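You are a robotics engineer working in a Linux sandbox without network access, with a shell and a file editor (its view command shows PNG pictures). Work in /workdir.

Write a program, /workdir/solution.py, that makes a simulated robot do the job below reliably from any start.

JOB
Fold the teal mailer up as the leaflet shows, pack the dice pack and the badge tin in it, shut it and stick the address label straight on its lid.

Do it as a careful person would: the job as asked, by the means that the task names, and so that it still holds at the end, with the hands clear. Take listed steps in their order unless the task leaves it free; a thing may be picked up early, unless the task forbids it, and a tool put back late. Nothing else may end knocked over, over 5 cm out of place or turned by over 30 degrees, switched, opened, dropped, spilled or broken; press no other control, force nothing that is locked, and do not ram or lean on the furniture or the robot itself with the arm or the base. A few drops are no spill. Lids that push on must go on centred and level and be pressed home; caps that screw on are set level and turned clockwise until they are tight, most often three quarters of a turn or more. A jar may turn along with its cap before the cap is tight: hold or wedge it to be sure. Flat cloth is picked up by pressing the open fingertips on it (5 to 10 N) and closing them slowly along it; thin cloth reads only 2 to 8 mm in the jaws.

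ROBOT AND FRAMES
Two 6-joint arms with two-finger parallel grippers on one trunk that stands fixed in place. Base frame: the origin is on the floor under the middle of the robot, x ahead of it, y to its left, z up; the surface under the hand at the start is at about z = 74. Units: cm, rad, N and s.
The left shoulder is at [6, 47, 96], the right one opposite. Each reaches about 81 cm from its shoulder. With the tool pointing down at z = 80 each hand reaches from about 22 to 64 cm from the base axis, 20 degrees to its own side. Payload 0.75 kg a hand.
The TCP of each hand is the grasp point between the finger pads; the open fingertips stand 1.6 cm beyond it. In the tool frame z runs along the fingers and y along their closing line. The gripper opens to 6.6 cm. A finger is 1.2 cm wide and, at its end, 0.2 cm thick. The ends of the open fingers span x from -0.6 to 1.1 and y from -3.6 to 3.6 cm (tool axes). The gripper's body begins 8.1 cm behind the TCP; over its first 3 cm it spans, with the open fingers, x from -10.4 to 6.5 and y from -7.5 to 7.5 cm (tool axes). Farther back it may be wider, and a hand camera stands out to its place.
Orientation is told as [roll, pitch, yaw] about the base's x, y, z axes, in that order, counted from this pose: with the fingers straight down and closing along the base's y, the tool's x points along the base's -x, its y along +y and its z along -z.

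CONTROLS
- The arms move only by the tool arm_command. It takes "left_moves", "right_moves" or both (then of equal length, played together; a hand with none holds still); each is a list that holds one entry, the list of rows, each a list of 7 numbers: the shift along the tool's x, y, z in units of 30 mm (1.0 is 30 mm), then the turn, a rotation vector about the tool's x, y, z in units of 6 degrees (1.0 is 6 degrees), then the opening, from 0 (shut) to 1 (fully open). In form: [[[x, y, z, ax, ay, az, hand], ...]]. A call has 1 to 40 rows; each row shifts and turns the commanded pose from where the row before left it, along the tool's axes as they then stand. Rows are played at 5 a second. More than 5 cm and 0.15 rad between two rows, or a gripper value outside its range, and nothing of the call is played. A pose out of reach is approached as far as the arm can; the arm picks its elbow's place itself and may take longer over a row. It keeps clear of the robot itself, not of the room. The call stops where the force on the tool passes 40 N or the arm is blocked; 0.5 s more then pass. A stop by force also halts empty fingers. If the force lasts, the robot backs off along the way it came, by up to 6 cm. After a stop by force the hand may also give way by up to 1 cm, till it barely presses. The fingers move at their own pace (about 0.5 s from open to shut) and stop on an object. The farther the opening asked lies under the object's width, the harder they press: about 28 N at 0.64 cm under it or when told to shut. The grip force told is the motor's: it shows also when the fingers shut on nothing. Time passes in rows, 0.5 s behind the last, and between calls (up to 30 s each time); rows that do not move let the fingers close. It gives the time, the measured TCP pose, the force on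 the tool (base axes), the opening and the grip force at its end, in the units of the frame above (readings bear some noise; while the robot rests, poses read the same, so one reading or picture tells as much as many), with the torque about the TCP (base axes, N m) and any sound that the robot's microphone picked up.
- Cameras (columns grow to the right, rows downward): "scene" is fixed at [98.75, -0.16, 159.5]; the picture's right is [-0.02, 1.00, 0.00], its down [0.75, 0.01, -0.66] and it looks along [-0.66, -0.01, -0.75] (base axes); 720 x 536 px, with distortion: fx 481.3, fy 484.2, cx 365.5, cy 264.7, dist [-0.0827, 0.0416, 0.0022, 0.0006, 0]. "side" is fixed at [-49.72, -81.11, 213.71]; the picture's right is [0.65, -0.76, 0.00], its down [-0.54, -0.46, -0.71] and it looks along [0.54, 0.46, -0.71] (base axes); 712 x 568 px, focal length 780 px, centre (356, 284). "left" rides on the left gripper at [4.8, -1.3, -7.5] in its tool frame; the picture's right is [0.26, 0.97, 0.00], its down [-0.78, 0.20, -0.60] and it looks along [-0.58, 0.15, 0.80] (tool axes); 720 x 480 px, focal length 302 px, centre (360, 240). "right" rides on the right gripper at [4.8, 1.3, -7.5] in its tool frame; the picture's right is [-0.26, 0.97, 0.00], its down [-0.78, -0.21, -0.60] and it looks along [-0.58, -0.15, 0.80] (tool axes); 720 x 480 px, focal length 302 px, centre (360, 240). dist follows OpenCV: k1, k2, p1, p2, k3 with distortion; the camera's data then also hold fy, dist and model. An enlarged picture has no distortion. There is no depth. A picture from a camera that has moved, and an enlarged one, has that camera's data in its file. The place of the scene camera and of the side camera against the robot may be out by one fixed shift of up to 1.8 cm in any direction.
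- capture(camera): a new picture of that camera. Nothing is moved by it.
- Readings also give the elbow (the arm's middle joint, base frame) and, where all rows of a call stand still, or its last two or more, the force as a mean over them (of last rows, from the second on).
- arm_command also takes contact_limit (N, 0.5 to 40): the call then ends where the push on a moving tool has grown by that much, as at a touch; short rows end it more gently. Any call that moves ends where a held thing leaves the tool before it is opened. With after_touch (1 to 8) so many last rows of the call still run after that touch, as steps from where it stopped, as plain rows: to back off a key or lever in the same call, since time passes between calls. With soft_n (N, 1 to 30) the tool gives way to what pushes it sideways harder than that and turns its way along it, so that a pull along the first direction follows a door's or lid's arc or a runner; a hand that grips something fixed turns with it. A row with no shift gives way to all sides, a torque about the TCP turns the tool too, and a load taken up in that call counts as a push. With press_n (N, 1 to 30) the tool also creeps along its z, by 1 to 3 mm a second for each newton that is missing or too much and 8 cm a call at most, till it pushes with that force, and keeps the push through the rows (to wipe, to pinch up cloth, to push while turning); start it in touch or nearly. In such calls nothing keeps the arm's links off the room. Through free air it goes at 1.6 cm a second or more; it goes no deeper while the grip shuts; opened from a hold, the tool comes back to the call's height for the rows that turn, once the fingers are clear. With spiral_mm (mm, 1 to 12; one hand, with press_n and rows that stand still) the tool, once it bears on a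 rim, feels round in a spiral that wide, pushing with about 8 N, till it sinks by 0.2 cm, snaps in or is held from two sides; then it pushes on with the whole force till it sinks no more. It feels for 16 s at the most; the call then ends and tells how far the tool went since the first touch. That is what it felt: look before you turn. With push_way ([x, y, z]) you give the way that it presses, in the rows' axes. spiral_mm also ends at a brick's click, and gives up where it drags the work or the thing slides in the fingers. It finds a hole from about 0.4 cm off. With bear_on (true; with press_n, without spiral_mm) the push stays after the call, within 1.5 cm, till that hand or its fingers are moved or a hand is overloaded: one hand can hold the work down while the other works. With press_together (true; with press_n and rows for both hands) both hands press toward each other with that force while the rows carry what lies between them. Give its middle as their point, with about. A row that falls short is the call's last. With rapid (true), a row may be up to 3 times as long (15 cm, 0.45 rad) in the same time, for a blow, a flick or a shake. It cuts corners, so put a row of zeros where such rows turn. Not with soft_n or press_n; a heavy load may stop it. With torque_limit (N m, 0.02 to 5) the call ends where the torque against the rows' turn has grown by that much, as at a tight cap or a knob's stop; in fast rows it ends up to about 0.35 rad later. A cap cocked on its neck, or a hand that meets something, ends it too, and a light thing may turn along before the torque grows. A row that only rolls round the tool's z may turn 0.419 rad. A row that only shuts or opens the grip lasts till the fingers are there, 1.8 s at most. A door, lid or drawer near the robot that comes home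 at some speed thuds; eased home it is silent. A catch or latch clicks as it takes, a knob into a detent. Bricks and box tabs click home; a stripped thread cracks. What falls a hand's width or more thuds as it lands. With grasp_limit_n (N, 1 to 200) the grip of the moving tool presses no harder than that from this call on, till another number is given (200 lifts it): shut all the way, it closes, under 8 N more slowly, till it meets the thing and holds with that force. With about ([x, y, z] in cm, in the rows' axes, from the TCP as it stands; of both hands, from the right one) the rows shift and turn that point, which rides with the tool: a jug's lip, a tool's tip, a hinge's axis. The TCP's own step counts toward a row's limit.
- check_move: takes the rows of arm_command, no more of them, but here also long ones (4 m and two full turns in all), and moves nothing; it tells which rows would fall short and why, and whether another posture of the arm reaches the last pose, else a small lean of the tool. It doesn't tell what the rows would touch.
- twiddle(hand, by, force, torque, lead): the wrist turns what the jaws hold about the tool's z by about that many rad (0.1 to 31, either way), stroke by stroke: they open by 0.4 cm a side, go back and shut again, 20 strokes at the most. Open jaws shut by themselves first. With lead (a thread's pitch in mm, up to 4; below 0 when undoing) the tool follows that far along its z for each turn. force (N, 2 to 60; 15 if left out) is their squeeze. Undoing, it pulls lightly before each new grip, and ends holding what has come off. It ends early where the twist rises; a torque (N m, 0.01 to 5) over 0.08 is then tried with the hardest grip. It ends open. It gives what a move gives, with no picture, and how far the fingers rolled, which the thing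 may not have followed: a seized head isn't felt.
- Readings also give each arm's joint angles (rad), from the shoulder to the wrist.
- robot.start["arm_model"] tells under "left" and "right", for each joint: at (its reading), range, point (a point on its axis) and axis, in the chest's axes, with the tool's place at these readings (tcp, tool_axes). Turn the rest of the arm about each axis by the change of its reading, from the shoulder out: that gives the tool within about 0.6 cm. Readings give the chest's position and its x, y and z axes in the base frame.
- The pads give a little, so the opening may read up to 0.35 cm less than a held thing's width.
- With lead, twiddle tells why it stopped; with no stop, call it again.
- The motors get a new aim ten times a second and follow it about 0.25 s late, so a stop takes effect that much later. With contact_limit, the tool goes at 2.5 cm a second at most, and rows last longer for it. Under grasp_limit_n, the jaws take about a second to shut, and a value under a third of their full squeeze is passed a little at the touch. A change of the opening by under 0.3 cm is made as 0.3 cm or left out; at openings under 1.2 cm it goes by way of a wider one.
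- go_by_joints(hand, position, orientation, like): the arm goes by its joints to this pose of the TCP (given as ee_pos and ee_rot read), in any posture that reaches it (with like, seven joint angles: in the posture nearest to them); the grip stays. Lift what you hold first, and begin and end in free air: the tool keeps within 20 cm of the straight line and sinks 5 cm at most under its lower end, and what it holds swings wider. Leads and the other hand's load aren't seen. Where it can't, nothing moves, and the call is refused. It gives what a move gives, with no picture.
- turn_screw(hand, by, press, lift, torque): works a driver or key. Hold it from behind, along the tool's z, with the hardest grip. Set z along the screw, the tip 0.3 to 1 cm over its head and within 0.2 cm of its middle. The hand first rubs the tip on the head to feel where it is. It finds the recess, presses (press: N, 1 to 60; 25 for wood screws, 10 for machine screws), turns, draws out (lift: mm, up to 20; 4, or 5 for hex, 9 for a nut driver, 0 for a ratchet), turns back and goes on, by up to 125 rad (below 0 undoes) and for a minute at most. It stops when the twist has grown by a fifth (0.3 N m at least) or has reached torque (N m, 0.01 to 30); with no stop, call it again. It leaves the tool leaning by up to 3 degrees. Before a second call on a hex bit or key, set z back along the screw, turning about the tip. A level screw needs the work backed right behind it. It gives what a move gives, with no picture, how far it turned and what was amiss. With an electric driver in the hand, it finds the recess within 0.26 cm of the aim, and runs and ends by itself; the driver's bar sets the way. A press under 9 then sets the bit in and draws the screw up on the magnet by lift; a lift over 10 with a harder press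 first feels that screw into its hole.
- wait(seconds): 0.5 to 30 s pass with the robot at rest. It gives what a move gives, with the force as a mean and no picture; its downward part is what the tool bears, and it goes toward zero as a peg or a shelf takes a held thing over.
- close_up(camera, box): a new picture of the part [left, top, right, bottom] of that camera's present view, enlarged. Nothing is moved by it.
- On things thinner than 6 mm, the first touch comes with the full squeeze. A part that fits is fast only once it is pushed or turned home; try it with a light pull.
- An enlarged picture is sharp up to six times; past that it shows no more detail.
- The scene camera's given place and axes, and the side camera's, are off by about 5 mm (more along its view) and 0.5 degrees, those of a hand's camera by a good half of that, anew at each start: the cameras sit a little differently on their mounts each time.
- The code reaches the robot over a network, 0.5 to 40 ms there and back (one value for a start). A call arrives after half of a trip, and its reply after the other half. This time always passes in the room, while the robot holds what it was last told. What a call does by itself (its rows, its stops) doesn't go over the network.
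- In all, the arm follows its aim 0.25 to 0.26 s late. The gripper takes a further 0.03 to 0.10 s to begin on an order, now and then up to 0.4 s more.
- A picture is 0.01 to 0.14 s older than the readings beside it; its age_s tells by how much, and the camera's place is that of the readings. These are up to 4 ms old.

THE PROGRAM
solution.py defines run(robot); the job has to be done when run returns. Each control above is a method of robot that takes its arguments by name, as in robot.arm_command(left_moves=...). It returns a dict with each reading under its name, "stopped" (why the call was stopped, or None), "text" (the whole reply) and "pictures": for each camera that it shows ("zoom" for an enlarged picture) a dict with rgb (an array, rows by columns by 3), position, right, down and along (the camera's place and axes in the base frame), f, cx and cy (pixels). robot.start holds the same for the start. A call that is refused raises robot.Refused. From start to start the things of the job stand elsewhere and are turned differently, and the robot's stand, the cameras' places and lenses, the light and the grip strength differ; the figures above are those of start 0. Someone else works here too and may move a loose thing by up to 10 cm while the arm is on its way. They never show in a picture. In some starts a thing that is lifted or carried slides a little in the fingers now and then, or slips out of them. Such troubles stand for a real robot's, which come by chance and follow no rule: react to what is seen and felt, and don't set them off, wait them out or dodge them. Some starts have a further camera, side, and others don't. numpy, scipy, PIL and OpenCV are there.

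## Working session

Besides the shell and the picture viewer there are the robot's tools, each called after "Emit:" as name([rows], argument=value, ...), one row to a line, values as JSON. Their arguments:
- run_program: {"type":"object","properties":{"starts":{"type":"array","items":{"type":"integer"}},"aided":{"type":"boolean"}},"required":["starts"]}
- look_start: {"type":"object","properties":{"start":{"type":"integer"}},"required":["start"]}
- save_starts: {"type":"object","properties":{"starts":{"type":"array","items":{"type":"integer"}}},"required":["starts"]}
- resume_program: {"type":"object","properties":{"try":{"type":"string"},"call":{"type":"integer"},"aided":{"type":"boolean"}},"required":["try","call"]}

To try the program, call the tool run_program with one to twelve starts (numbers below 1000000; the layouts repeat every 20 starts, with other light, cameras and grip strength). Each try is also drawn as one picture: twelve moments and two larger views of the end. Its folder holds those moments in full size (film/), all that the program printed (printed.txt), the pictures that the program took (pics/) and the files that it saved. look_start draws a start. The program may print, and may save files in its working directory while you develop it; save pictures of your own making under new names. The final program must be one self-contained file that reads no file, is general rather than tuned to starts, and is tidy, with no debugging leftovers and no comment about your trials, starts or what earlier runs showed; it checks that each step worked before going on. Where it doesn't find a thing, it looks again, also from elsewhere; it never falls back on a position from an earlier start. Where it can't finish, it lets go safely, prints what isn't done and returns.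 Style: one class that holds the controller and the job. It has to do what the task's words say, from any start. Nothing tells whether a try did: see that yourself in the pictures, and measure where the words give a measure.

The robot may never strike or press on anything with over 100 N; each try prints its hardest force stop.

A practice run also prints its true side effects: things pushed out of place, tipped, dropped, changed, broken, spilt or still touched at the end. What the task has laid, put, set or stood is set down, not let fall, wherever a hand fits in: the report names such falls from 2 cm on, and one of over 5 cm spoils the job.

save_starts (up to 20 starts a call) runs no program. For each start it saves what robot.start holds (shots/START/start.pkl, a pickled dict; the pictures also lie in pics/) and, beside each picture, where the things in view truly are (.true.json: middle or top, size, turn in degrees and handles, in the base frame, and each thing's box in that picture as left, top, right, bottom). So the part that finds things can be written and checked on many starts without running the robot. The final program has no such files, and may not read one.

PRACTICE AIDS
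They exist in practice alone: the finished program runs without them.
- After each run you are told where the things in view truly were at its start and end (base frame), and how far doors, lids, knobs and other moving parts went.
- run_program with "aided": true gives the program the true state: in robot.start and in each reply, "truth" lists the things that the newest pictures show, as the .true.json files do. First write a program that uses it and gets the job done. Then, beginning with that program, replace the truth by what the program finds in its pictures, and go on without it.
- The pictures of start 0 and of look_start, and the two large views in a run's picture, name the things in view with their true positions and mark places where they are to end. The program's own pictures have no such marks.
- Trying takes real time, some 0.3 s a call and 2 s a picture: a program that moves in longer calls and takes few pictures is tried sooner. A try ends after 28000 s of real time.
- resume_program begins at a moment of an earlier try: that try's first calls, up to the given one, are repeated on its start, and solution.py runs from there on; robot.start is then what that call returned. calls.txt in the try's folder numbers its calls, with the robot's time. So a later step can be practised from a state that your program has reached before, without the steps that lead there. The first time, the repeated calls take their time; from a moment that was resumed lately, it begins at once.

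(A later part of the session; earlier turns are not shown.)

Emit:
run_program(starts=[232,233,234,235,236,237,238,239,240,241,242,243])

```text
start 232: the program ran to its end; ended at 1139 s after 416 calls; force stops 0; side effects: none; picture: runs/151_start232/film.png
truly, at the start (base frame, cm): teal mailer middle [25.9, -0.2, 74.1], turned -101.0 degrees; dice pack middle [37.2, 44.0, 74.9], turned 9.0 degrees; teal mailer inside top [26.3, -0.3, 74.3], turned -101.0 degrees; badge tin middle [55.6, 44.2, 74.8], turned 43.0 degrees; address label middle [53.5, -39.4, 81.5], turned -98.0 degrees; teal mailer left inner wall middle [29.6, 18.3, 74.1], turned to 0.0 degrees (shut 90.0, open 0.0); teal mailer left wall top middle [29.0, 15.1, 74.1], turned to 0.0 degrees (shut 90.0, open 0.0); teal mailer left back ear middle [36.2, 9.3, 74.1], turned to 0.0 degrees (shut 90.0, open 0.0); teal mailer back wall middle [34.1, -1.8, 74.1], turned to -0.0 degrees (shut 90.0, open 0.0); teal mailer right outer wall middle [23.5, -12.2, 74.1], turned to -0.0 degrees (shut 90.0, open 0.0); teal mailer right back ear middle [31.7, -13.0, 74.1], turned to 0.0 degrees (shut 90.0, open 0.0); teal mailer left lid wing middle [44.2, 6.7, 74.1], turned to 0.0 degrees (shut 90.0, open 0.0); teal mailer left outer wall middle [28.3, 11.9, 74.1], turned to -0.0 degrees (shut 90.0, open 0.0); teal mailer right wall top middle [22.8, -15.5, 74.1], turned to 0.0 degrees (shut 90.0, open 0.0); teal mailer front wall middle [17.7, 1.5, 74.1], turned to -0.0 degrees (shut 90.0, open 0.0); teal mailer right front ear middle [15.6, -9.7, 74.1], turned to -0.0 degrees (shut 90.0, open 0.0)
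truly, at the end (base frame, cm): teal mailer middle [38.0, 2.3, 74.1], turned -92.0 degrees; dice pack middle [37.6, 5.6, 75.2], turned 179.0 degrees; teal mailer inside top [38.4, 2.3, 74.3], turned -92.0 degrees; badge tin middle [37.6, -0.9, 75.1], turned 81.0 degrees; address label middle [38.2, 0.4, 80.0], turned -92.0 degrees; teal mailer left wall top middle [38.3, 11.3, 80.0], turned to 92.1 degrees (shut 90.0, open 0.0); teal mailer left front ear middle [35.2, 11.4, 77.0], turned to 89.5 degrees (shut 90.0, open 0.0); teal mailer left outer wall middle [38.3, 11.6, 77.1], turned to 89.5 degrees (shut 90.0, open 0.0); teal mailer left lid wing middle [38.3, 10.1, 77.7], turned to 100.0 degrees (shut 90.0, open 0.0); teal mailer left inner wall middle [38.3, 10.9, 77.1], turned to 87.2 degrees (shut 90.0, open 0.0); teal mailer right wall top middle [37.7, -6.7, 80.0], turned to 93.4 degrees (shut 90.0, open 0.0); teal mailer left back ear middle [41.3, 11.2, 76.9], turned to 89.5 degrees (shut 90.0, open 0.0); teal mailer right front ear middle [34.6, -6.6, 77.0], turned to 89.5 degrees (shut 90.0, open 0.0); teal mailer right outer wall middle [37.6, -7.1, 77.1], turned to 89.5 degrees (shut 90.0, open 0.0); teal mailer right inner wall middle [37.7, -6.3, 77.1], turned to 85.9 degrees (shut 90.0, open 0.0); teal mailer right lid wing middle [37.8, -5.5, 77.7], turned to 100.1 degrees (shut 90.0, open 0.0)
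truly, parts that move: teal mailer left inner wall turns from 90 (shut) to 0 (open) degrees: 0 at the start, -0.2 to 110.6 on the way, 87.2 at the end; teal mailer left wall top turns from 90 (shut) to 0 (open) degrees: 0 at the start, -0.5 to 94.7 on the way, 92.1 at the end; teal mailer left back ear turns from 90 (shut) to 0 (open) degrees: 0 at the start, -76.1 to 146.7 on the way, 89.5 at the end; teal mailer back wall turns from 90 (shut) to 0 (open) degrees: -0 at the start, -0.1 to 162 on the way, 91 at the end; teal mailer right outer wall turns from 90 (shut) to 0 (open) degrees: -0 at the start, -3.8 to 90.5 on the way, 89.5 at the end; teal mailer right back ear turns from 90 (shut) to 0 (open) degrees: 0 at the start, -76.1 to 154.8 on the way, 89.5 at the end; teal mailer left lid wing turns from 90 (shut) to 0 (open) degrees: 0 at the start, -5.5 to 172 on the way, 100 at the end; teal mailer left outer wall turns from 90 (shut) to 0 (open) degrees: -0 at the start, -0 to 90.5 on the way, 89.5 at the end
The mailer is folded, packed, shut and labelled.

start 233: the program ran to its end; ended at 1153 s after 420 calls; force stops 0; side effects: none; picture: runs/151_start233/film.png
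truly, at the start (base frame, cm): teal mailer middle [29.9, 2.8, 74.1], turned -116.0 degrees; dice pack middle [37.8, 39.6, 74.9], turned 93.0 degrees; teal mailer inside top [30.2, 2.7, 74.3], turned -116.0 degrees; badge tin middle [64.3, 34.7, 74.8], turned 91.0 degrees; address label middle [43.0, -32.9, 81.5], turned -124.0 degrees; teal mailer left inner wall middle [38.1, 19.7, 74.1], turned to 0.0 degrees (shut 90.0, open 0.0); teal mailer left wall top middle [36.7, 16.8, 74.1], turned to 0.0 degrees (shut 90.0, open 0.0); teal mailer left outer wall middle [35.3, 13.9, 74.1], turned to -0.0 degrees (shut 90.0, open 0.0); teal mailer right outer wall middle [24.5, -8.2, 74.1], turned to -0.0 degrees (shut 90.0, open 0.0); teal mailer left back ear middle [42.3, 9.4, 74.1], turned to 0.0 degrees (shut 90.0, open 0.0); teal mailer right back ear middle [32.3, -11.0, 74.1], turned to 0.0 degrees (shut 90.0, open 0.0); teal mailer right wall top middle [23.1, -11.2, 74.1], turned to 0.0 degrees (shut 90.0, open 0.0); teal mailer left front ear middle [27.5, 16.6, 74.1], turned to -0.0 degrees (shut 90.0, open 0.0); teal mailer back wall middle [37.4, -0.8, 74.1], turned to -0.0 degrees (shut 90.0, open 0.0); teal mailer right front ear middle [17.5, -3.8, 74.1], turned to -0.0 degrees (shut 90.0, open 0.0); teal mailer right inner wall middle [21.6, -14.1, 74.1], turned to 0.0 degrees (shut 90.0, open 0.0)
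truly, at the end (base frame, cm): teal mailer middle [38.1, 1.7, 74.1], turned -91.0 degrees; dice pack middle [37.8, 5.1, 75.2], turned 0.0 degrees; teal mailer inside top [38.5, 1.7, 74.3], turned -91.0 degrees; badge tin middle [37.8, -1.5, 75.1], turned 73.0 degrees; address label middle [37.8, -0.2, 80.0], turned -91.0 degrees; teal mailer left wall top middle [38.2, 10.8, 80.0], turned to 92.6 degrees (shut 90.0, open 0.0); teal mailer left front ear middle [35.1, 10.8, 77.0], turned to 89.5 degrees (shut 90.0, open 0.0); teal mailer left outer wall middle [38.2, 11.1, 77.1], turned to 89.5 degrees (shut 90.0, open 0.0); teal mailer left inner wall middle [38.2, 10.4, 77.1], turned to 86.7 degrees (shut 90.0, open 0.0); teal mailer left lid wing middle [38.3, 9.6, 77.7], turned to 100.1 degrees (shut 90.0, open 0.0); teal mailer right wall top middle [38.0, -7.3, 80.0], turned to 93.3 degrees (shut 90.0, open 0.0); teal mailer left back ear middle [41.2, 10.7, 76.9], turned to 89.5 degrees (shut 90.0, open 0.0); label feeder middle [47.0, -35.6, 77.7], turned -124.0 degrees; teal mailer right front ear middle [34.9, -7.2, 77.0], turned to 89.5 degrees (shut 90.0, open 0.0); teal mailer right outer wall middle [38.0, -7.6, 77.1], turned to 89.5 degrees (shut 90.0, open 0.0); teal mailer right inner wall middle [38.0, -6.9, 77.1], turned to 86.0 degrees (shut 90.0, open 0.0)
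truly, parts that move: teal mailer left inner wall turns from 90 (shut) to 0 (open) degrees: 0 at the start, 0 to 110.7 on the way, 86.7 at the end; teal mailer left wall top turns from 90 (shut) to 0 (open) degrees: 0 at the start, -0.5 to 94.6 on the way, 92.6 at the end; teal mailer left outer wall turns from 90 (shut) to 0 (open) degrees: -0 at the start, -0 to 90.4 on the way, 89.5 at the end; teal mailer right outer wall turns from 90 (shut) to 0 (open) degrees: -0 at the start, -3.9 to 90.4 on the way, 89.5 at the end; teal mailer left back ear turns from 90 (shut) to 0 (open) degrees: 0 at the start, -74.4 to 154.2 on the way, 89.5 at the end; teal mailer right back ear turns from 90 (shut) to 0 (open) degrees: 0 at the start, -74.4 to 145.1 on the way, 89.5 at the end; teal mailer right wall top turns from 90 (shut) to 0 (open) degrees: 0 at the start, -0.7 to 99 on the way, 93.3 at the end; teal mailer left front ear turns from 90 (shut) to 0 (open) degrees: -0 at the start, -69.9 to 157 on the way, 89.5 at the end
The mailer is folded, packed, shut and labelled.

start 234: the program ran to its end; ended at 1101 s after 397 calls; force stops 0; side effects: none; picture: runs/151_start234/film.png
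truly, at the start (base frame, cm): teal mailer middle [32.6, 1.7, 74.1], turned -103.0 degrees; dice pack middle [39.8, 39.2, 74.9], turned -36.0 degrees; teal mailer inside top [33.0, 1.6, 74.3], turned -103.0 degrees; badge tin middle [49.3, 39.2, 74.8], turned -11.0 degrees; address label middle [34.6, -36.4, 81.5], turned -88.0 degrees; teal mailer right back ear middle [38.1, -11.1, 74.1], turned to 0.0 degrees (shut 90.0, open 0.0); teal mailer right outer wall middle [29.9, -10.3, 74.1], turned to -0.0 degrees (shut 90.0, open 0.0); teal mailer back wall middle [40.7, -0.1, 74.1], turned to -0.0 degrees (shut 90.0, open 0.0); teal mailer right wall top middle [29.2, -13.5, 74.1], turned to 0.0 degrees (shut 90.0, open 0.0); teal mailer left inner wall middle [36.7, 20.1, 74.1], turned to 0.0 degrees (shut 90.0, open 0.0); teal mailer right inner wall middle [28.5, -16.6, 74.1], turned to 0.0 degrees (shut 90.0, open 0.0); teal mailer right lid wing middle [46.5, -12.0, 74.1], turned to 0.0 degrees (shut 90.0, open 0.0); teal mailer right front ear middle [22.1, -7.6, 74.1], turned to -0.0 degrees (shut 90.0, open 0.0); teal mailer lid middle [48.7, -1.9, 74.1], turned to -0.0 degrees (shut 90.0, open 0.0); teal mailer left wall top middle [36.0, 16.9, 74.1], turned to 0.0 degrees (shut 90.0, open 0.0); teal mailer front wall middle [24.4, 3.5, 74.1], turned to 0.0 degrees (shut 90.0, open 0.0)
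truly, at the end (base frame, cm): teal mailer middle [37.9, 1.7, 74.1], turned -91.0 degrees; dice pack middle [37.8, 4.4, 75.2], turned 179.0 degrees; teal mailer inside top [38.3, 1.7, 74.3], turned -91.0 degrees; badge tin middle [38.1, -1.6, 75.1], turned -70.0 degrees; address label middle [37.6, -0.3, 80.0], turned -92.0 degrees; label feeder middle [39.2, -36.4, 77.7], turned -87.0 degrees; teal mailer left wall top middle [38.1, 10.7, 80.0], turned to 92.8 degrees (shut 90.0, open 0.0); teal mailer left front ear middle [35.1, 10.8, 77.0], turned to 89.5 degrees (shut 90.0, open 0.0); teal mailer left outer wall middle [38.1, 11.1, 77.1], turned to 89.5 degrees (shut 90.0, open 0.0); teal mailer right wall top middle [37.7, -7.3, 80.0], turned to 93.5 degrees (shut 90.0, open 0.0); teal mailer left inner wall middle [38.1, 10.3, 77.1], turned to 86.5 degrees (shut 90.0, open 0.0); teal mailer left lid wing middle [38.2, 9.5, 77.7], turned to 100.0 degrees (shut 90.0, open 0.0); teal mailer left back ear middle [41.1, 10.6, 76.9], turned to 89.5 degrees (shut 90.0, open 0.0); teal mailer right front ear middle [34.7, -7.2, 77.0], turned to 89.5 degrees (shut 90.0, open 0.0); teal mailer right outer wall middle [37.7, -7.6, 77.1], turned to 89.5 degrees (shut 90.0, open 0.0); teal mailer right inner wall middle [37.7, -6.9, 77.1], turned to 85.8 degrees (shut 90.0, open 0.0)
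truly, parts that move: teal mailer right back ear turns from 90 (shut) to 0 (open) degrees: 0 at the start, -73.6 to 144.8 on the way, 89.5 at the end; teal mailer right outer wall turns from 90 (shut) to 0 (open) degrees: -0 at the start, -1.7 to 90.5 on the way, 89.5 at the end; teal mailer back wall turns from 90 (shut) to 0 (open) degrees: -0 at the start, -0.1 to 161.3 on the way, 91 at the end; teal mailer right wall top turns from 90 (shut) to 0 (open) degrees: 0 at the start, -0.8 to 98.9 on the way, 93.5 at the end; teal mailer left inner wall turns from 90 (shut) to 0 (open) degrees: 0 at the start, 0 to 110.1 on the way, 86.5 at the end; teal mailer right inner wall turns from 90 (shut) to 0 (open) degrees: 0 at the start, 0 to 108.9 on the way, 85.8 at the end; teal mailer right lid wing turns from 90 (shut) to 0 (open) degrees: 0 at the start, 0 to 172 on the way, 100 at the end; teal mailer right front ear turns from 90 (shut) to 0 (open) degrees: -0 at the start, -64.7 to 166.5 on the way, 89.5 at the end
The mailer is folded, packed, shut and labelled.

start 235: the program ran to its end; ended at 1155 s after 428 calls; force stops 0; side effects: none; picture: runs/151_start235/film.png
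truly, at the start (base frame, cm): teal mailer middle [31.8, -5.1, 74.1], turned -112.0 degrees; dice pack middle [36.4, 32.5, 74.9], turned 113.0 degrees; teal mailer inside top [32.1, -5.2, 74.3], turned -112.0 degrees; badge tin middle [55.5, 29.0, 74.8], turned 66.0 degrees; address label middle [41.0, -41.6, 81.5], turned -119.0 degrees; teal mailer left inner wall middle [38.9, 12.3, 74.1], turned to 0.0 degrees (shut 90.0, open 0.0); teal mailer left wall top middle [37.7, 9.4, 74.1], turned to 0.0 degrees (shut 90.0, open 0.0); teal mailer left outer wall middle [36.4, 6.3, 74.1], turned to -0.0 degrees (shut 90.0, open 0.0); teal mailer left front ear middle [28.5, 8.6, 74.1], turned to -0.0 degrees (shut 90.0, open 0.0); teal mailer left back ear middle [43.7, 2.3, 74.1], turned to 0.0 degrees (shut 90.0, open 0.0); teal mailer back wall middle [39.5, -8.2, 74.1], turned to -0.0 degrees (shut 90.0, open 0.0); teal mailer right back ear middle [35.1, -18.7, 74.1], turned to 0.0 degrees (shut 90.0, open 0.0); teal mailer right outer wall middle [27.1, -16.5, 74.1], turned to -0.0 degrees (shut 90.0, open 0.0); teal mailer right wall top middle [25.9, -19.5, 74.1], turned to 0.0 degrees (shut 90.0, open 0.0); teal mailer front wall middle [24.1, -1.9, 74.1], turned to 0.0 degrees (shut 90.0, open 0.0); teal mailer right front ear middle [19.9, -12.5, 74.1], turned to -0.0 degrees (shut 90.0, open 0.0)
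truly, at the end (base frame, cm): teal mailer middle [37.2, 2.1, 74.1], turned -93.0 degrees; dice pack middle [36.5, 5.8, 75.2], turned -2.0 degrees; teal mailer inside top [37.6, 2.1, 74.3], turned -93.0 degrees; address label middle [37.0, 0.6, 80.0], turned -92.0 degrees; teal mailer left wall top middle [37.7, 11.1, 80.0], turned to 92.9 degrees (shut 90.0, open 0.0); teal mailer left front ear middle [34.7, 11.3, 77.0], turned to 89.5 degrees (shut 90.0, open 0.0); teal mailer left outer wall middle [37.7, 11.4, 77.1], turned to 89.5 degrees (shut 90.0, open 0.0); teal mailer left lid wing middle [37.8, 9.9, 77.7], turned to 99.9 degrees (shut 90.0, open 0.0); teal mailer left inner wall middle [37.7, 10.7, 77.1], turned to 86.4 degrees (shut 90.0, open 0.0); teal mailer right wall top middle [36.8, -6.9, 80.0], turned to 93.5 degrees (shut 90.0, open 0.0); teal mailer left back ear middle [40.7, 10.9, 76.9], turned to 89.5 degrees (shut 90.0, open 0.0); teal mailer right outer wall middle [36.8, -7.2, 77.1], turned to 89.5 degrees (shut 90.0, open 0.0); teal mailer right inner wall middle [36.8, -6.5, 77.1], turned to 85.8 degrees (shut 90.0, open 0.0); teal mailer right lid wing middle [36.9, -5.7, 77.7], turned to 99.9 degrees (shut 90.0, open 0.0); teal mailer right back ear middle [39.7, -7.1, 76.9], turned to 89.5 degrees (shut 90.0, open 0.0); teal mailer lid middle [37.3, 2.1, 79.8], turned to 91.5 degrees (shut 90.0, open 0.0)
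truly, parts that move: teal mailer left inner wall turns from 90 (shut) to 0 (open) degrees: 0 at the start, -0.1 to 109.7 on the way, 86.4 at the end; teal mailer left wall top turns from 90 (shut) to 0 (open) degrees: 0 at the start, -0.5 to 95 on the way, 92.9 at the end; teal mailer left outer wall turns from 90 (shut) to 0 (open) degrees: -0 at the start, -0.1 to 90.5 on the way, 89.5 at the end; teal mailer left front ear turns from 90 (shut) to 0 (open) degrees: -0 at the start, -67.4 to 161.1 on the way, 89.5 at the end; teal mailer left back ear turns from 90 (shut) to 0 (open) degrees: 0 at the start, -74.4 to 145.1 on the way, 89.5 at the end; teal mailer back wall turns from 90 (shut) to 0 (open) degrees: -0 at the start, -0.1 to 161.6 on the way, 91 at the end; teal mailer right back ear turns from 90 (shut) to 0 (open) degrees: 0 at the start, -74.4 to 143.8 on the way, 89.5 at the end; teal mailer right outer wall turns from 90 (shut) to 0 (open) degrees: -0 at the start, -2.8 to 90.5 on the way, 89.5 at the end
The mailer is folded, packed, shut and labelled.

start 236: the program ran to its end; ended at 1099 s after 391 calls; force stops 0; side effects: none; picture: runs/151_start236/film.png
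truly, at the start (base frame, cm): teal mailer middle [33.4, 6.7, 74.1], turned -95.0 degrees; dice pack middle [35.7, 42.9, 74.9], turned -21.0 degrees; teal mailer inside top [33.8, 6.7, 74.3], turned -95.0 degrees; badge tin middle [61.4, 44.1, 74.8], turned -141.0 degrees; address label middle [37.2, -42.1, 81.5], turned -81.0 degrees; teal mailer left wall top middle [34.7, 22.2, 74.1], turned to 0.0 degrees (shut 90.0, open 0.0); teal mailer left inner wall middle [35.0, 25.4, 74.1], turned to 0.0 degrees (shut 90.0, open 0.0); teal mailer left outer wall middle [34.5, 19.0, 74.1], turned to -0.0 degrees (shut 90.0, open 0.0); teal mailer right outer wall middle [32.4, -5.6, 74.1], turned to -0.0 degrees (shut 90.0, open 0.0); teal mailer right front ear middle [24.3, -3.9, 74.1], turned to -0.0 degrees (shut 90.0, open 0.0); teal mailer left back ear middle [42.6, 17.3, 74.1], turned to 0.0 degrees (shut 90.0, open 0.0); teal mailer left front ear middle [26.2, 18.7, 74.1], turned to -0.0 degrees (shut 90.0, open 0.0); teal mailer right wall top middle [32.2, -8.8, 74.1], turned to 0.0 degrees (shut 90.0, open 0.0); teal mailer right inner wall middle [31.9, -12.0, 74.1], turned to 0.0 degrees (shut 90.0, open 0.0); teal mailer front wall middle [25.2, 7.4, 74.1], turned to 0.0 degrees (shut 90.0, open 0.0); teal mailer right back ear middle [40.7, -5.3, 74.1], turned to 0.0 degrees (shut 90.0, open 0.0)
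truly, at the end (base frame, cm): teal mailer middle [38.3, 2.2, 74.1], turned -93.0 degrees; dice pack middle [37.9, 5.5, 75.2], turned 178.0 degrees; teal mailer inside top [38.7, 2.1, 74.3], turned -93.0 degrees; badge tin middle [37.9, -1.0, 75.1], turned -162.0 degrees; address label middle [38.2, 0.3, 80.0], turned -93.0 degrees; teal mailer left wall top middle [38.8, 11.2, 80.0], turned to 92.4 degrees (shut 90.0, open 0.0); teal mailer left front ear middle [35.7, 11.3, 77.0], turned to 89.5 degrees (shut 90.0, open 0.0); teal mailer left outer wall middle [38.8, 11.5, 77.1], turned to 89.5 degrees (shut 90.0, open 0.0); teal mailer left inner wall middle [38.7, 10.8, 77.1], turned to 86.9 degrees (shut 90.0, open 0.0); teal mailer left lid wing middle [38.8, 10.0, 77.7], turned to 100.0 degrees (shut 90.0, open 0.0); teal mailer right wall top middle [37.9, -6.9, 80.0], turned to 93.6 degrees (shut 90.0, open 0.0); label feeder middle [42.0, -41.3, 77.7], turned -81.0 degrees; teal mailer left back ear middle [41.7, 11.0, 76.9], turned to 89.5 degrees (shut 90.0, open 0.0); teal mailer right front ear middle [34.9, -6.7, 77.0], turned to 89.5 degrees (shut 90.0, open 0.0); teal mailer right outer wall middle [37.9, -7.2, 77.1], turned to 89.5 degrees (shut 90.0, open 0.0); teal mailer right inner wall middle [38.0, -6.5, 77.1], turned to 85.7 degrees (shut 90.0, open 0.0)
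truly, parts that move: teal mailer left wall top turns from 90 (shut) to 0 (open) degrees: 0 at the start, -0.4 to 94.7 on the way, 92.4 at the end; teal mailer left inner wall turns from 90 (shut) to 0 (open) degrees: 0 at the start, 0 to 110.2 on the way, 86.9 at the end; teal mailer left outer wall turns from 90 (shut) to 0 (open) degrees: -0 at the start, -0 to 90.5 on the way, 89.5 at the end; teal mailer right outer wall turns from 90 (shut) to 0 (open) degrees: -0 at the start, -2.6 to 90.4 on the way, 89.5 at the end; teal mailer right front ear turns from 90 (shut) to 0 (open) degrees: -0 at the start, -57.5 to 161 on the way, 89.5 at the end; teal mailer left back ear turns from 90 (shut) to 0 (open) degrees: 0 at the start, -73.2 to 152.6 on the way, 89.5 at the end; teal mailer left front ear turns from 90 (shut) to 0 (open) degrees: -0 at the start, -57.5 to 158.6 on the way, 89.5 at the end; teal mailer right wall top turns from 90 (shut) to 0 (open) degrees: 0 at the start, -0.8 to 99 on the way, 93.6 at the end
The mailer is folded, packed, shut and labelled.

start 237: the program ran to its end; ended at 1108 s after 398 calls; force stops 0; side effects: none; picture: runs/151_start237/film.png
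truly, at the start (base frame, cm): teal mailer middle [27.7, -2.0, 74.1], turned -76.0 degrees; dice pack middle [38.9, 36.6, 74.9], turned 100.0 degrees; teal mailer inside top [28.1, -1.9, 74.3], turned -76.0 degrees; badge tin middle [62.2, 31.9, 74.8], turned 169.0 degrees; address label middle [45.2, -48.6, 81.5], turned -107.0 degrees; teal mailer left back ear middle [33.0, 11.0, 74.1], turned to 0.0 degrees (shut 90.0, open 0.0); teal mailer right outer wall middle [30.7, -13.9, 74.1], turned to -0.0 degrees (shut 90.0, open 0.0); teal mailer right wall top middle [31.4, -17.1, 74.1], turned to 0.0 degrees (shut 90.0, open 0.0); teal mailer left wall top middle [24.0, 13.2, 74.1], turned to 0.0 degrees (shut 90.0, open 0.0); teal mailer left inner wall middle [23.3, 16.3, 74.1], turned to 0.0 degrees (shut 90.0, open 0.0); teal mailer left outer wall middle [24.8, 10.0, 74.1], turned to -0.0 degrees (shut 90.0, open 0.0); teal mailer right inner wall middle [32.2, -20.2, 74.1], turned to 0.0 degrees (shut 90.0, open 0.0); teal mailer left lid wing middle [41.4, 12.0, 74.1], turned to 0.0 degrees (shut 90.0, open 0.0); teal mailer right back ear middle [38.4, -11.1, 74.1], turned to 0.0 degrees (shut 90.0, open 0.0); teal mailer right front ear middle [22.5, -15.0, 74.1], turned to -0.0 degrees (shut 90.0, open 0.0); teal mailer back wall middle [35.9, 0.0, 74.1], turned to -0.0 degrees (shut 90.0, open 0.0)
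truly, at the end (base frame, cm): teal mailer middle [38.6, 2.5, 74.1], turned -91.0 degrees; dice pack middle [38.1, 6.1, 75.2], turned -1.0 degrees; teal mailer inside top [39.0, 2.5, 74.3], turned -91.0 degrees; badge tin middle [38.2, -0.6, 75.1], turned -151.0 degrees; address label middle [38.5, 0.6, 80.0], turned -91.0 degrees; teal mailer left wall top middle [38.8, 11.5, 80.0], turned to 92.5 degrees (shut 90.0, open 0.0); teal mailer left front ear middle [35.7, 11.6, 77.0], turned to 89.5 degrees (shut 90.0, open 0.0); teal mailer left outer wall middle [38.8, 11.8, 77.1], turned to 89.5 degrees (shut 90.0, open 0.0); teal mailer left lid wing middle [38.9, 10.3, 77.7], turned to 99.3 degrees (shut 90.0, open 0.0); teal mailer left inner wall middle [38.8, 11.1, 77.1], turned to 86.8 degrees (shut 90.0, open 0.0); teal mailer right wall top middle [38.5, -6.5, 80.0], turned to 93.1 degrees (shut 90.0, open 0.0); teal mailer left back ear middle [41.8, 11.4, 76.9], turned to 89.5 degrees (shut 90.0, open 0.0); teal mailer right front ear middle [35.4, -6.5, 77.0], turned to 89.5 degrees (shut 90.0, open 0.0); teal mailer right outer wall middle [38.5, -6.9, 77.1], turned to 89.5 degrees (shut 90.0, open 0.0); teal mailer right inner wall middle [38.5, -6.1, 77.1], turned to 86.2 degrees (shut 90.0, open 0.0); teal mailer right lid wing middle [38.6, -5.3, 77.7], turned to 100.0 degrees (shut 90.0, open 0.0)
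truly, parts that move: teal mailer left back ear turns from 90 (shut) to 0 (open) degrees: 0 at the start, -78 to 148 on the way, 89.5 at the end; teal mailer right outer wall turns from 90 (shut) to 0 (open) degrees: -0 at the start, -3.4 to 90.4 on the way, 89.5 at the end; teal mailer right wall top turns from 90 (shut) to 0 (open) degrees: 0 at the start, -0.7 to 99.2 on the way, 93.1 at the end; teal mailer left wall top turns from 90 (shut) to 0 (open) degrees: 0 at the start, -0.5 to 97.2 on the way, 92.5 at the end; teal mailer left inner wall turns from 90 (shut) to 0 (open) degrees: 0 at the start, 0 to 109 on the way, 86.8 at the end; teal mailer left outer wall turns from 90 (shut) to 0 (open) degrees: -0 at the start, -0 to 90.4 on the way, 89.5 at the end; teal mailer right inner wall turns from 90 (shut) to 0 (open) degrees: 0 at the start, 0 to 109.5 on the way, 86.2 at the end; teal mailer left lid wing turns from 90 (shut) to 0 (open) degrees: 0 at the start, -4.1 to 171.4 on the way, 99.3 at the end
The mailer is folded, packed, shut and labelled.

start 238: the program ran to its end; ended at 1181 s after 430 calls; force stops 0; side effects: none; picture: runs/151_start238/film.png
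truly, at the start (base frame, cm): teal mailer middle [31.9, -10.8, 74.1], turned -100.0 degrees; dice pack middle [51.4, 22.6, 74.9], turned 133.0 degrees; teal mailer inside top [32.3, -10.9, 74.3], turned -100.0 degrees; badge tin middle [57.1, 33.7, 74.8], turned -117.0 degrees; address label middle [44.9, -55.4, 81.5], turned -116.0 degrees; teal mailer right back ear middle [38.0, -23.5, 74.1], turned to 0.0 degrees (shut 90.0, open 0.0); teal mailer right outer wall middle [29.7, -22.9, 74.1], turned to -0.0 degrees (shut 90.0, open 0.0); teal mailer back wall middle [40.2, -12.3, 74.1], turned to -0.0 degrees (shut 90.0, open 0.0); teal mailer right wall top middle [29.1, -26.1, 74.1], turned to 0.0 degrees (shut 90.0, open 0.0); teal mailer right lid wing middle [46.4, -24.0, 74.1], turned to 0.0 degrees (shut 90.0, open 0.0); teal mailer right inner wall middle [28.5, -29.3, 74.1], turned to 0.0 degrees (shut 90.0, open 0.0); teal mailer lid middle [48.2, -13.8, 74.1], turned to -0.0 degrees (shut 90.0, open 0.0); teal mailer left front ear middle [25.9, 1.9, 74.1], turned to -0.0 degrees (shut 90.0, open 0.0); teal mailer right front ear middle [21.8, -20.5, 74.1], turned to -0.0 degrees (shut 90.0, open 0.0); teal mailer left wall top middle [34.8, 4.5, 74.1], turned to 0.0 degrees (shut 90.0, open 0.0); teal mailer left inner wall middle [35.3, 7.7, 74.1], turned to 0.0 degrees (shut 90.0, open 0.0)
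truly, at the end (base frame, cm): teal mailer middle [37.7, 1.9, 74.1], turned -92.0 degrees; dice pack middle [37.3, 5.3, 75.2], turned 179.0 degrees; teal mailer inside top [38.1, 1.9, 74.3], turned -92.0 degrees; badge tin middle [37.6, -1.0, 75.1], turned -78.0 degrees; address label middle [37.9, 0.2, 80.0], turned -92.0 degrees; teal mailer left wall top middle [38.1, 10.9, 80.0], turned to 92.7 degrees (shut 90.0, open 0.0); teal mailer left front ear middle [35.0, 11.0, 77.0], turned to 89.5 degrees (shut 90.0, open 0.0); teal mailer left outer wall middle [38.1, 11.2, 77.1], turned to 89.5 degrees (shut 90.0, open 0.0); teal mailer left lid wing middle [38.1, 9.7, 77.7], turned to 99.6 degrees (shut 90.0, open 0.0); teal mailer left inner wall middle [38.1, 10.5, 77.1], turned to 86.6 degrees (shut 90.0, open 0.0); teal mailer right wall top middle [37.4, -7.1, 80.0], turned to 93.1 degrees (shut 90.0, open 0.0); teal mailer left back ear middle [41.0, 10.8, 76.9], turned to 89.5 degrees (shut 90.0, open 0.0); lead plug middle [41.4, 38.6, 74.7], turned -90.0 degrees; teal mailer right front ear middle [34.3, -7.0, 77.0], turned to 89.5 degrees (shut 90.0, open 0.0); teal mailer right outer wall middle [37.3, -7.4, 77.1], turned to 89.5 degrees (shut 90.0, open 0.0); motor lead middle [29.1, 42.2, 74.3]
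truly, parts that move: teal mailer right back ear turns from 90 (shut) to 0 (open) degrees: 0 at the start, -75.9 to 145.8 on the way, 89.5 at the end; teal mailer right outer wall turns from 90 (shut) to 0 (open) degrees: -0 at the start, -2.2 to 90.4 on the way, 89.5 at the end; teal mailer back wall turns from 90 (shut) to 0 (open) degrees: -0 at the start, -0.1 to 161.9 on the way, 91 at the end; teal mailer right wall top turns from 90 (shut) to 0 (open) degrees: 0 at the start, -0.8 to 99.1 on the way, 93.1 at the end; teal mailer right lid wing turns from 90 (shut) to 0 (open) degrees: 0 at the start, 0 to 172 on the way, 100.1 at the end; teal mailer right inner wall turns from 90 (shut) to 0 (open) degrees: 0 at the start, 0 to 110 on the way, 86.2 at the end; teal mailer lid turns from 90 (shut) to 0 (open) degrees: -0 at the start, -3.3 to 91.5 on the way, 91.5 at the end; teal mailer left front ear turns from 90 (shut) to 0 (open) degrees: -0 at the start, -69.6 to 158.5 on the way, 89.5 at the end
The mailer is folded, packed, shut and labelled.

start 239: the program ran to its end; ended at 1132 s after 409 calls; force stops 0; side effects: none; picture: runs/151_start239/film.png
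truly, at the start (base frame, cm): teal mailer middle [26.3, 1.6, 74.1], turned -94.0 degrees; dice pack middle [56.9, 47.5, 74.9], turned 98.0 degrees; teal mailer inside top [26.7, 1.6, 74.3], turned -94.0 degrees; badge tin middle [32.8, 37.9, 74.8], turned -72.0 degrees; address label middle [34.2, -36.1, 81.5], turned -107.0 degrees; teal mailer right back ear middle [33.8, -10.2, 74.1], turned to 0.0 degrees (shut 90.0, open 0.0); teal mailer back wall middle [34.7, 1.1, 74.1], turned to -0.0 degrees (shut 90.0, open 0.0); teal mailer right lid wing middle [42.3, -9.7, 74.1], turned to 0.0 degrees (shut 90.0, open 0.0); teal mailer left lid wing middle [43.5, 10.9, 74.1], turned to 0.0 degrees (shut 90.0, open 0.0); teal mailer left back ear middle [35.2, 12.5, 74.1], turned to 0.0 degrees (shut 90.0, open 0.0); teal mailer left inner wall middle [27.5, 20.4, 74.1], turned to 0.0 degrees (shut 90.0, open 0.0); teal mailer lid middle [42.9, 0.6, 74.1], turned to -0.0 degrees (shut 90.0, open 0.0); teal mailer right outer wall middle [25.6, -10.7, 74.1], turned to -0.0 degrees (shut 90.0, open 0.0); teal mailer left wall top middle [27.3, 17.2, 74.1], turned to 0.0 degrees (shut 90.0, open 0.0); teal mailer right wall top middle [25.4, -13.9, 74.1], turned to 0.0 degrees (shut 90.0, open 0.0); teal mailer right inner wall middle [25.2, -17.2, 74.1], turned to 0.0 degrees (shut 90.0, open 0.0)
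truly, at the end (base frame, cm): teal mailer middle [38.9, 2.4, 74.1], turned -90.0 degrees; dice pack middle [38.6, 6.0, 75.2], turned -180.0 degrees; badge tin middle [38.7, -0.3, 75.1], turned 168.0 degrees; address label middle [39.0, 0.5, 80.0], turned -91.0 degrees; teal mailer left wall top middle [39.0, 11.4, 80.0], turned to 92.2 degrees (shut 90.0, open 0.0); label feeder middle [38.8, -37.5, 77.7], turned -107.0 degrees; teal mailer left front ear middle [35.9, 11.4, 77.0], turned to 89.5 degrees (shut 90.0, open 0.0); teal mailer left outer wall middle [39.0, 11.8, 77.1], turned to 89.5 degrees (shut 90.0, open 0.0); teal mailer left inner wall middle [39.0, 11.0, 77.1], turned to 87.1 degrees (shut 90.0, open 0.0); teal mailer left lid wing middle [39.0, 10.2, 77.7], turned to 99.8 degrees (shut 90.0, open 0.0); teal mailer left back ear middle [41.9, 11.4, 76.9], turned to 89.5 degrees (shut 90.0, open 0.0); teal mailer right wall top middle [38.9, -6.6, 80.0], turned to 93.1 degrees (shut 90.0, open 0.0); teal mailer right outer wall middle [38.9, -7.0, 77.1], turned to 89.5 degrees (shut 90.0, open 0.0); teal mailer right inner wall middle [38.9, -6.2, 77.1], turned to 86.2 degrees (shut 90.0, open 0.0); teal mailer right lid wing middle [39.0, -5.4, 77.7], turned to 100.1 degrees (shut 90.0, open 0.0); teal mailer lid middle [39.0, 2.4, 79.8], turned to 91.5 degrees (shut 90.0, open 0.0)
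truly, parts that move: teal mailer right back ear turns from 90 (shut) to 0 (open) degrees: 0 at the start, -76.5 to 153.8 on the way, 89.5 at the end; teal mailer back wall turns from 90 (shut) to 0 (open) degrees: -0 at the start, -0.1 to 162.1 on the way, 91 at the end; teal mailer right lid wing turns from 90 (shut) to 0 (open) degrees: 0 at the start, 0 to 172 on the way, 100.1 at the end; teal mailer left lid wing turns from 90 (shut) to 0 (open) degrees: 0 at the start, -4.7 to 172 on the way, 99.8 at the end; teal mailer left back ear turns from 90 (shut) to 0 (open) degrees: 0 at the start, -76.5 to 149.7 on the way, 89.5 at the end; teal mailer left inner wall turns from 90 (shut) to 0 (open) degrees: 0 at the start, -0.1 to 110.4 on the way, 87.1 at the end; teal mailer lid turns from 90 (shut) to 0 (open) degrees: -0 at the start, -3.2 to 91.5 on the way, 91.5 at the end; teal mailer right outer wall turns from 90 (shut) to 0 (open) degrees: -0 at the start, -4.4 to 90.5 on the way, 89.5 at the end
The mailer is folded, packed, shut and labelled.

start 240: the program ran to its end; ended at 1137 s after 403 calls; force stops 0; side effects: none; picture: runs/151_start240/film.png
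truly, at the start (base frame, cm): teal mailer middle [31.5, -7.6, 74.1], turned -61.0 degrees; dice pack middle [35.1, 44.7, 74.9], turned 44.0 degrees; teal mailer inside top [31.9, -7.5, 74.3], turned -61.0 degrees; badge tin middle [57.7, 34.7, 74.8], turned 121.0 degrees; address label middle [46.2, -41.4, 81.5], turned -126.0 degrees; teal mailer right outer wall middle [37.5, -18.4, 74.1], turned to -0.0 degrees (shut 90.0, open 0.0); teal mailer front wall middle [24.2, -11.7, 74.1], turned to 0.0 degrees (shut 90.0, open 0.0); teal mailer back wall middle [38.8, -3.6, 74.1], turned to -0.0 degrees (shut 90.0, open 0.0); teal mailer right front ear middle [29.8, -21.6, 74.1], turned to -0.0 degrees (shut 90.0, open 0.0); teal mailer right back ear middle [44.2, -13.6, 74.1], turned to 0.0 degrees (shut 90.0, open 0.0); teal mailer right wall top middle [39.1, -21.3, 74.1], turned to 0.0 degrees (shut 90.0, open 0.0); teal mailer right inner wall middle [40.6, -24.1, 74.1], turned to 0.0 degrees (shut 90.0, open 0.0); teal mailer left outer wall middle [25.6, 3.1, 74.1], turned to -0.0 degrees (shut 90.0, open 0.0); teal mailer lid middle [46.0, 0.4, 74.1], turned to -0.0 degrees (shut 90.0, open 0.0); teal mailer right lid wing middle [51.0, -8.7, 74.1], turned to 0.0 degrees (shut 90.0, open 0.0); teal mailer left front ear middle [18.8, -1.7, 74.1], turned to -0.0 degrees (shut 90.0, open 0.0)
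truly, at the end (base frame, cm): teal mailer middle [37.7, 2.1, 74.1], turned -93.0 degrees; dice pack middle [37.8, 5.7, 75.2], turned 178.0 degrees; teal mailer inside top [38.1, 2.1, 74.3], turned -93.0 degrees; badge tin middle [37.4, -0.8, 75.1], turned 159.0 degrees; address label middle [37.9, 0.1, 80.0], turned -93.0 degrees; teal mailer left wall top middle [38.1, 11.2, 80.0], turned to 93.0 degrees (shut 90.0, open 0.0); teal mailer left front ear middle [35.1, 11.3, 77.0], turned to 89.5 degrees (shut 90.0, open 0.0); teal mailer left outer wall middle [38.1, 11.5, 77.1], turned to 89.5 degrees (shut 90.0, open 0.0); teal mailer left lid wing middle [38.2, 10.0, 77.7], turned to 99.8 degrees (shut 90.0, open 0.0); teal mailer left inner wall middle [38.1, 10.8, 77.1], turned to 86.3 degrees (shut 90.0, open 0.0); teal mailer right wall top middle [37.3, -6.9, 80.0], turned to 93.3 degrees (shut 90.0, open 0.0); teal mailer left back ear middle [41.1, 11.0, 76.9], turned to 89.5 degrees (shut 90.0, open 0.0); teal mailer right outer wall middle [37.3, -7.2, 77.1], turned to 89.5 degrees (shut 90.0, open 0.0); teal mailer right front ear middle [34.2, -6.7, 77.0], turned to 89.5 degrees (shut 90.0, open 0.0); teal mailer right inner wall middle [37.3, -6.5, 77.1], turned to 86.0 degrees (shut 90.0, open 0.0); teal mailer right lid wing middle [37.4, -5.7, 77.7], turned to 99.8 degrees (shut 90.0, open 0.0)
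truly, parts that move: teal mailer right outer wall turns from 90 (shut) to 0 (open) degrees: -0 at the start, -1.7 to 90.4 on the way, 89.5 at the end; teal mailer front wall turns from 90 (shut) to 0 (open) degrees: 0 at the start, 0 to 157.7 on the way, 89.4 at the end; teal mailer back wall turns from 90 (shut) to 0 (open) degrees: -0 at the start, -0.1 to 161.8 on the way, 91 at the end; teal mailer right front ear turns from 90 (shut) to 0 (open) degrees: -0 at the start, -61.3 to 164.4 on the way, 89.5 at the end; teal mailer right back ear turns from 90 (shut) to 0 (open) degrees: 0 at the start, -75.4 to 146.3 on the way, 89.5 at the end; teal mailer right wall top turns from 90 (shut) to 0 (open) degrees: 0 at the start, -0.6 to 99 on the way, 93.3 at the end; teal mailer right inner wall turns from 90 (shut) to 0 (open) degrees: 0 at the start, 0 to 110.1 on the way, 86 at the end; teal mailer left outer wall turns from 90 (shut) to 0 (open) degrees: -0 at the start, -0 to 90.4 on the way, 89.5 at the end
The mailer is folded, packed, shut and labelled.

start 241: the program ran to its end; ended at 1210 s after 447 calls; force stops 0; side effects: none; picture: runs/151_start241/film.png
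truly, at the start (base frame, cm): teal mailer middle [33.0, -3.9, 74.1], turned -124.0 degrees; dice pack middle [53.3, 37.1, 74.9], turned 18.0 degrees; teal mailer inside top [33.4, -4.1, 74.3], turned -124.0 degrees; badge tin middle [53.7, 27.9, 74.8], turned 176.0 degrees; address label middle [40.4, -47.1, 81.5], turned -75.0 degrees; teal mailer left inner wall middle [43.5, 11.7, 74.1], turned to 0.0 degrees (shut 90.0, open 0.0); teal mailer left wall top middle [41.7, 9.0, 74.1], turned to 0.0 degrees (shut 90.0, open 0.0); teal mailer left front ear middle [32.5, 10.1, 74.1], turned to -0.0 degrees (shut 90.0, open 0.0); teal mailer left outer wall middle [39.9, 6.3, 74.1], turned to -0.0 degrees (shut 90.0, open 0.0); teal mailer back wall middle [40.0, -8.6, 74.1], turned to -0.0 degrees (shut 90.0, open 0.0); teal mailer left back ear middle [46.2, 1.0, 74.1], turned to 0.0 degrees (shut 90.0, open 0.0); teal mailer right back ear middle [33.6, -17.9, 74.1], turned to 0.0 degrees (shut 90.0, open 0.0); teal mailer right outer wall middle [26.2, -14.2, 74.1], turned to -0.0 degrees (shut 90.0, open 0.0); teal mailer right wall top middle [24.4, -16.9, 74.1], turned to 0.0 degrees (shut 90.0, open 0.0); teal mailer front wall middle [26.1, 0.7, 74.1], turned to 0.0 degrees (shut 90.0, open 0.0); teal mailer lid middle [46.8, -13.1, 74.1], turned to -0.0 degrees (shut 90.0, open 0.0)
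truly, at the end (base frame, cm): teal mailer middle [38.2, 2.3, 74.1], turned -94.0 degrees; dice pack middle [38.0, 5.7, 75.2], turned -4.0 degrees; teal mailer inside top [38.6, 2.2, 74.3], turned -94.0 degrees; badge tin middle [37.6, -0.6, 75.1], turned 44.0 degrees; address label middle [38.2, 0.3, 80.0], turned -94.0 degrees; teal mailer left wall top middle [38.9, 11.3, 80.0], turned to 92.3 degrees (shut 90.0, open 0.0); teal mailer left front ear middle [35.8, 11.5, 77.0], turned to 89.5 degrees (shut 90.0, open 0.0); teal mailer left outer wall middle [38.9, 11.6, 77.1], turned to 89.5 degrees (shut 90.0, open 0.0); teal mailer right wall top middle [37.5, -6.7, 80.0], turned to 93.4 degrees (shut 90.0, open 0.0); teal mailer left inner wall middle [38.8, 10.9, 77.1], turned to 87.0 degrees (shut 90.0, open 0.0); teal mailer left lid wing middle [38.9, 10.1, 77.7], turned to 100.0 degrees (shut 90.0, open 0.0); teal mailer left back ear middle [41.8, 11.0, 76.9], turned to 89.5 degrees (shut 90.0, open 0.0); teal mailer right outer wall middle [37.5, -7.1, 77.1], turned to 89.5 degrees (shut 90.0, open 0.0); teal mailer right front ear middle [34.5, -6.5, 77.0], turned to 89.5 degrees (shut 90.0, open 0.0); teal mailer right inner wall middle [37.5, -6.4, 77.1], turned to 85.9 degrees (shut 90.0, open 0.0); teal mailer right lid wing middle [37.7, -5.5, 77.7], turned to 100.0 degrees (shut 90.0, open 0.0)
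truly, parts that move: teal mailer left inner wall turns from 90 (shut) to 0 (open) degrees: 0 at the start, -0.2 to 110.3 on the way, 87 at the end; teal mailer left wall top turns from 90 (shut) to 0 (open) degrees: 0 at the start, -0.5 to 94.7 on the way, 92.3 at the end; teal mailer left front ear turns from 90 (shut) to 0 (open) degrees: -0 at the start, -63.6 to 155 on the way, 89.5 at the end; teal mailer left outer wall turns from 90 (shut) to 0 (open) degrees: -0 at the start, -0 to 90.4 on the way, 89.5 at the end; teal mailer back wall turns from 90 (shut) to 0 (open) degrees: -0 at the start, -0.1 to 161.7 on the way, 91 at the end; teal mailer left back ear turns from 90 (shut) to 0 (open) degrees: 0 at the start, -75.3 to 141.3 on the way, 89.5 at the end; teal mailer right back ear turns from 90 (shut) to 0 (open) degrees: 0 at the start, -75.3 to 145.6 on the way, 89.5 at the end; teal mailer right outer wall turns from 90 (shut) to 0 (open) degrees: -0 at the start, -1.7 to 90.5 on the way, 89.5 at the end
Trying again: the arm stopped: stopped in row 18 (right hand): the held thing left the tool; the commanded pose is now the measured one
The mailer is folded, packed, shut and labelled.

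start 242: the program ran to its end; ended at 1164 s after 414 calls; force stops 0; side effects: none; picture: runs/151_start242/film.png
truly, at the start (base frame, cm): teal mailer middle [25.7, 1.8, 74.1], turned -92.0 degrees; dice pack middle [52.6, 45.4, 74.9], turned 52.0 degrees; teal mailer inside top [26.1, 1.8, 74.3], turned -92.0 degrees; badge tin middle [37.6, 32.8, 74.8], turned 99.0 degrees; address label middle [46.3, -43.8, 81.5], turned -101.0 degrees; teal mailer left lid wing middle [42.7, 11.6, 74.1], turned to 0.0 degrees (shut 90.0, open 0.0); teal mailer right outer wall middle [25.3, -10.5, 74.1], turned to -0.0 degrees (shut 90.0, open 0.0); teal mailer left back ear middle [34.3, 12.9, 74.1], turned to 0.0 degrees (shut 90.0, open 0.0); teal mailer right back ear middle [33.6, -9.8, 74.1], turned to 0.0 degrees (shut 90.0, open 0.0); teal mailer right wall top middle [25.2, -13.8, 74.1], turned to 0.0 degrees (shut 90.0, open 0.0); teal mailer left inner wall middle [26.4, 20.6, 74.1], turned to 0.0 degrees (shut 90.0, open 0.0); teal mailer right inner wall middle [25.1, -17.0, 74.1], turned to 0.0 degrees (shut 90.0, open 0.0); teal mailer right front ear middle [17.2, -9.3, 74.1], turned to -0.0 degrees (shut 90.0, open 0.0); teal mailer left wall top middle [26.3, 17.4, 74.1], turned to 0.0 degrees (shut 90.0, open 0.0); teal mailer back wall middle [34.1, 1.5, 74.1], turned to -0.0 degrees (shut 90.0, open 0.0); teal mailer left outer wall middle [26.2, 14.1, 74.1], turned to -0.0 degrees (shut 90.0, open 0.0)
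truly, at the end (base frame, cm): teal mailer middle [38.4, 2.1, 74.1], turned -93.0 degrees; dice pack middle [38.1, 6.0, 75.2], turned -3.0 degrees; teal mailer inside top [38.8, 2.1, 74.3], turned -93.0 degrees; address label middle [38.0, 0.4, 80.0], turned -93.0 degrees; teal mailer left wall top middle [39.0, 11.1, 80.0], turned to 91.9 degrees (shut 90.0, open 0.0); teal mailer left front ear middle [35.9, 11.3, 77.0], turned to 89.5 degrees (shut 90.0, open 0.0); teal mailer left outer wall middle [39.0, 11.5, 77.1], turned to 89.5 degrees (shut 90.0, open 0.0); teal mailer left inner wall middle [38.9, 10.8, 77.1], turned to 87.4 degrees (shut 90.0, open 0.0); teal mailer left lid wing middle [39.0, 9.9, 77.7], turned to 100.0 degrees (shut 90.0, open 0.0); teal mailer right wall top middle [37.9, -6.9, 80.0], turned to 92.6 degrees (shut 90.0, open 0.0); teal mailer left back ear middle [41.9, 11.0, 76.9], turned to 89.5 degrees (shut 90.0, open 0.0); teal mailer right outer wall middle [37.9, -7.2, 77.1], turned to 89.5 degrees (shut 90.0, open 0.0); teal mailer right inner wall middle [37.9, -6.5, 77.1], turned to 86.7 degrees (shut 90.0, open 0.0); teal mailer right lid wing middle [38.1, -5.7, 77.7], turned to 100.0 degrees (shut 90.0, open 0.0); teal mailer right back ear middle [40.9, -7.0, 76.9], turned to 89.5 degrees (shut 90.0, open 0.0); teal mailer lid middle [38.5, 2.1, 79.8], turned to 91.5 degrees (shut 90.0, open 0.0)
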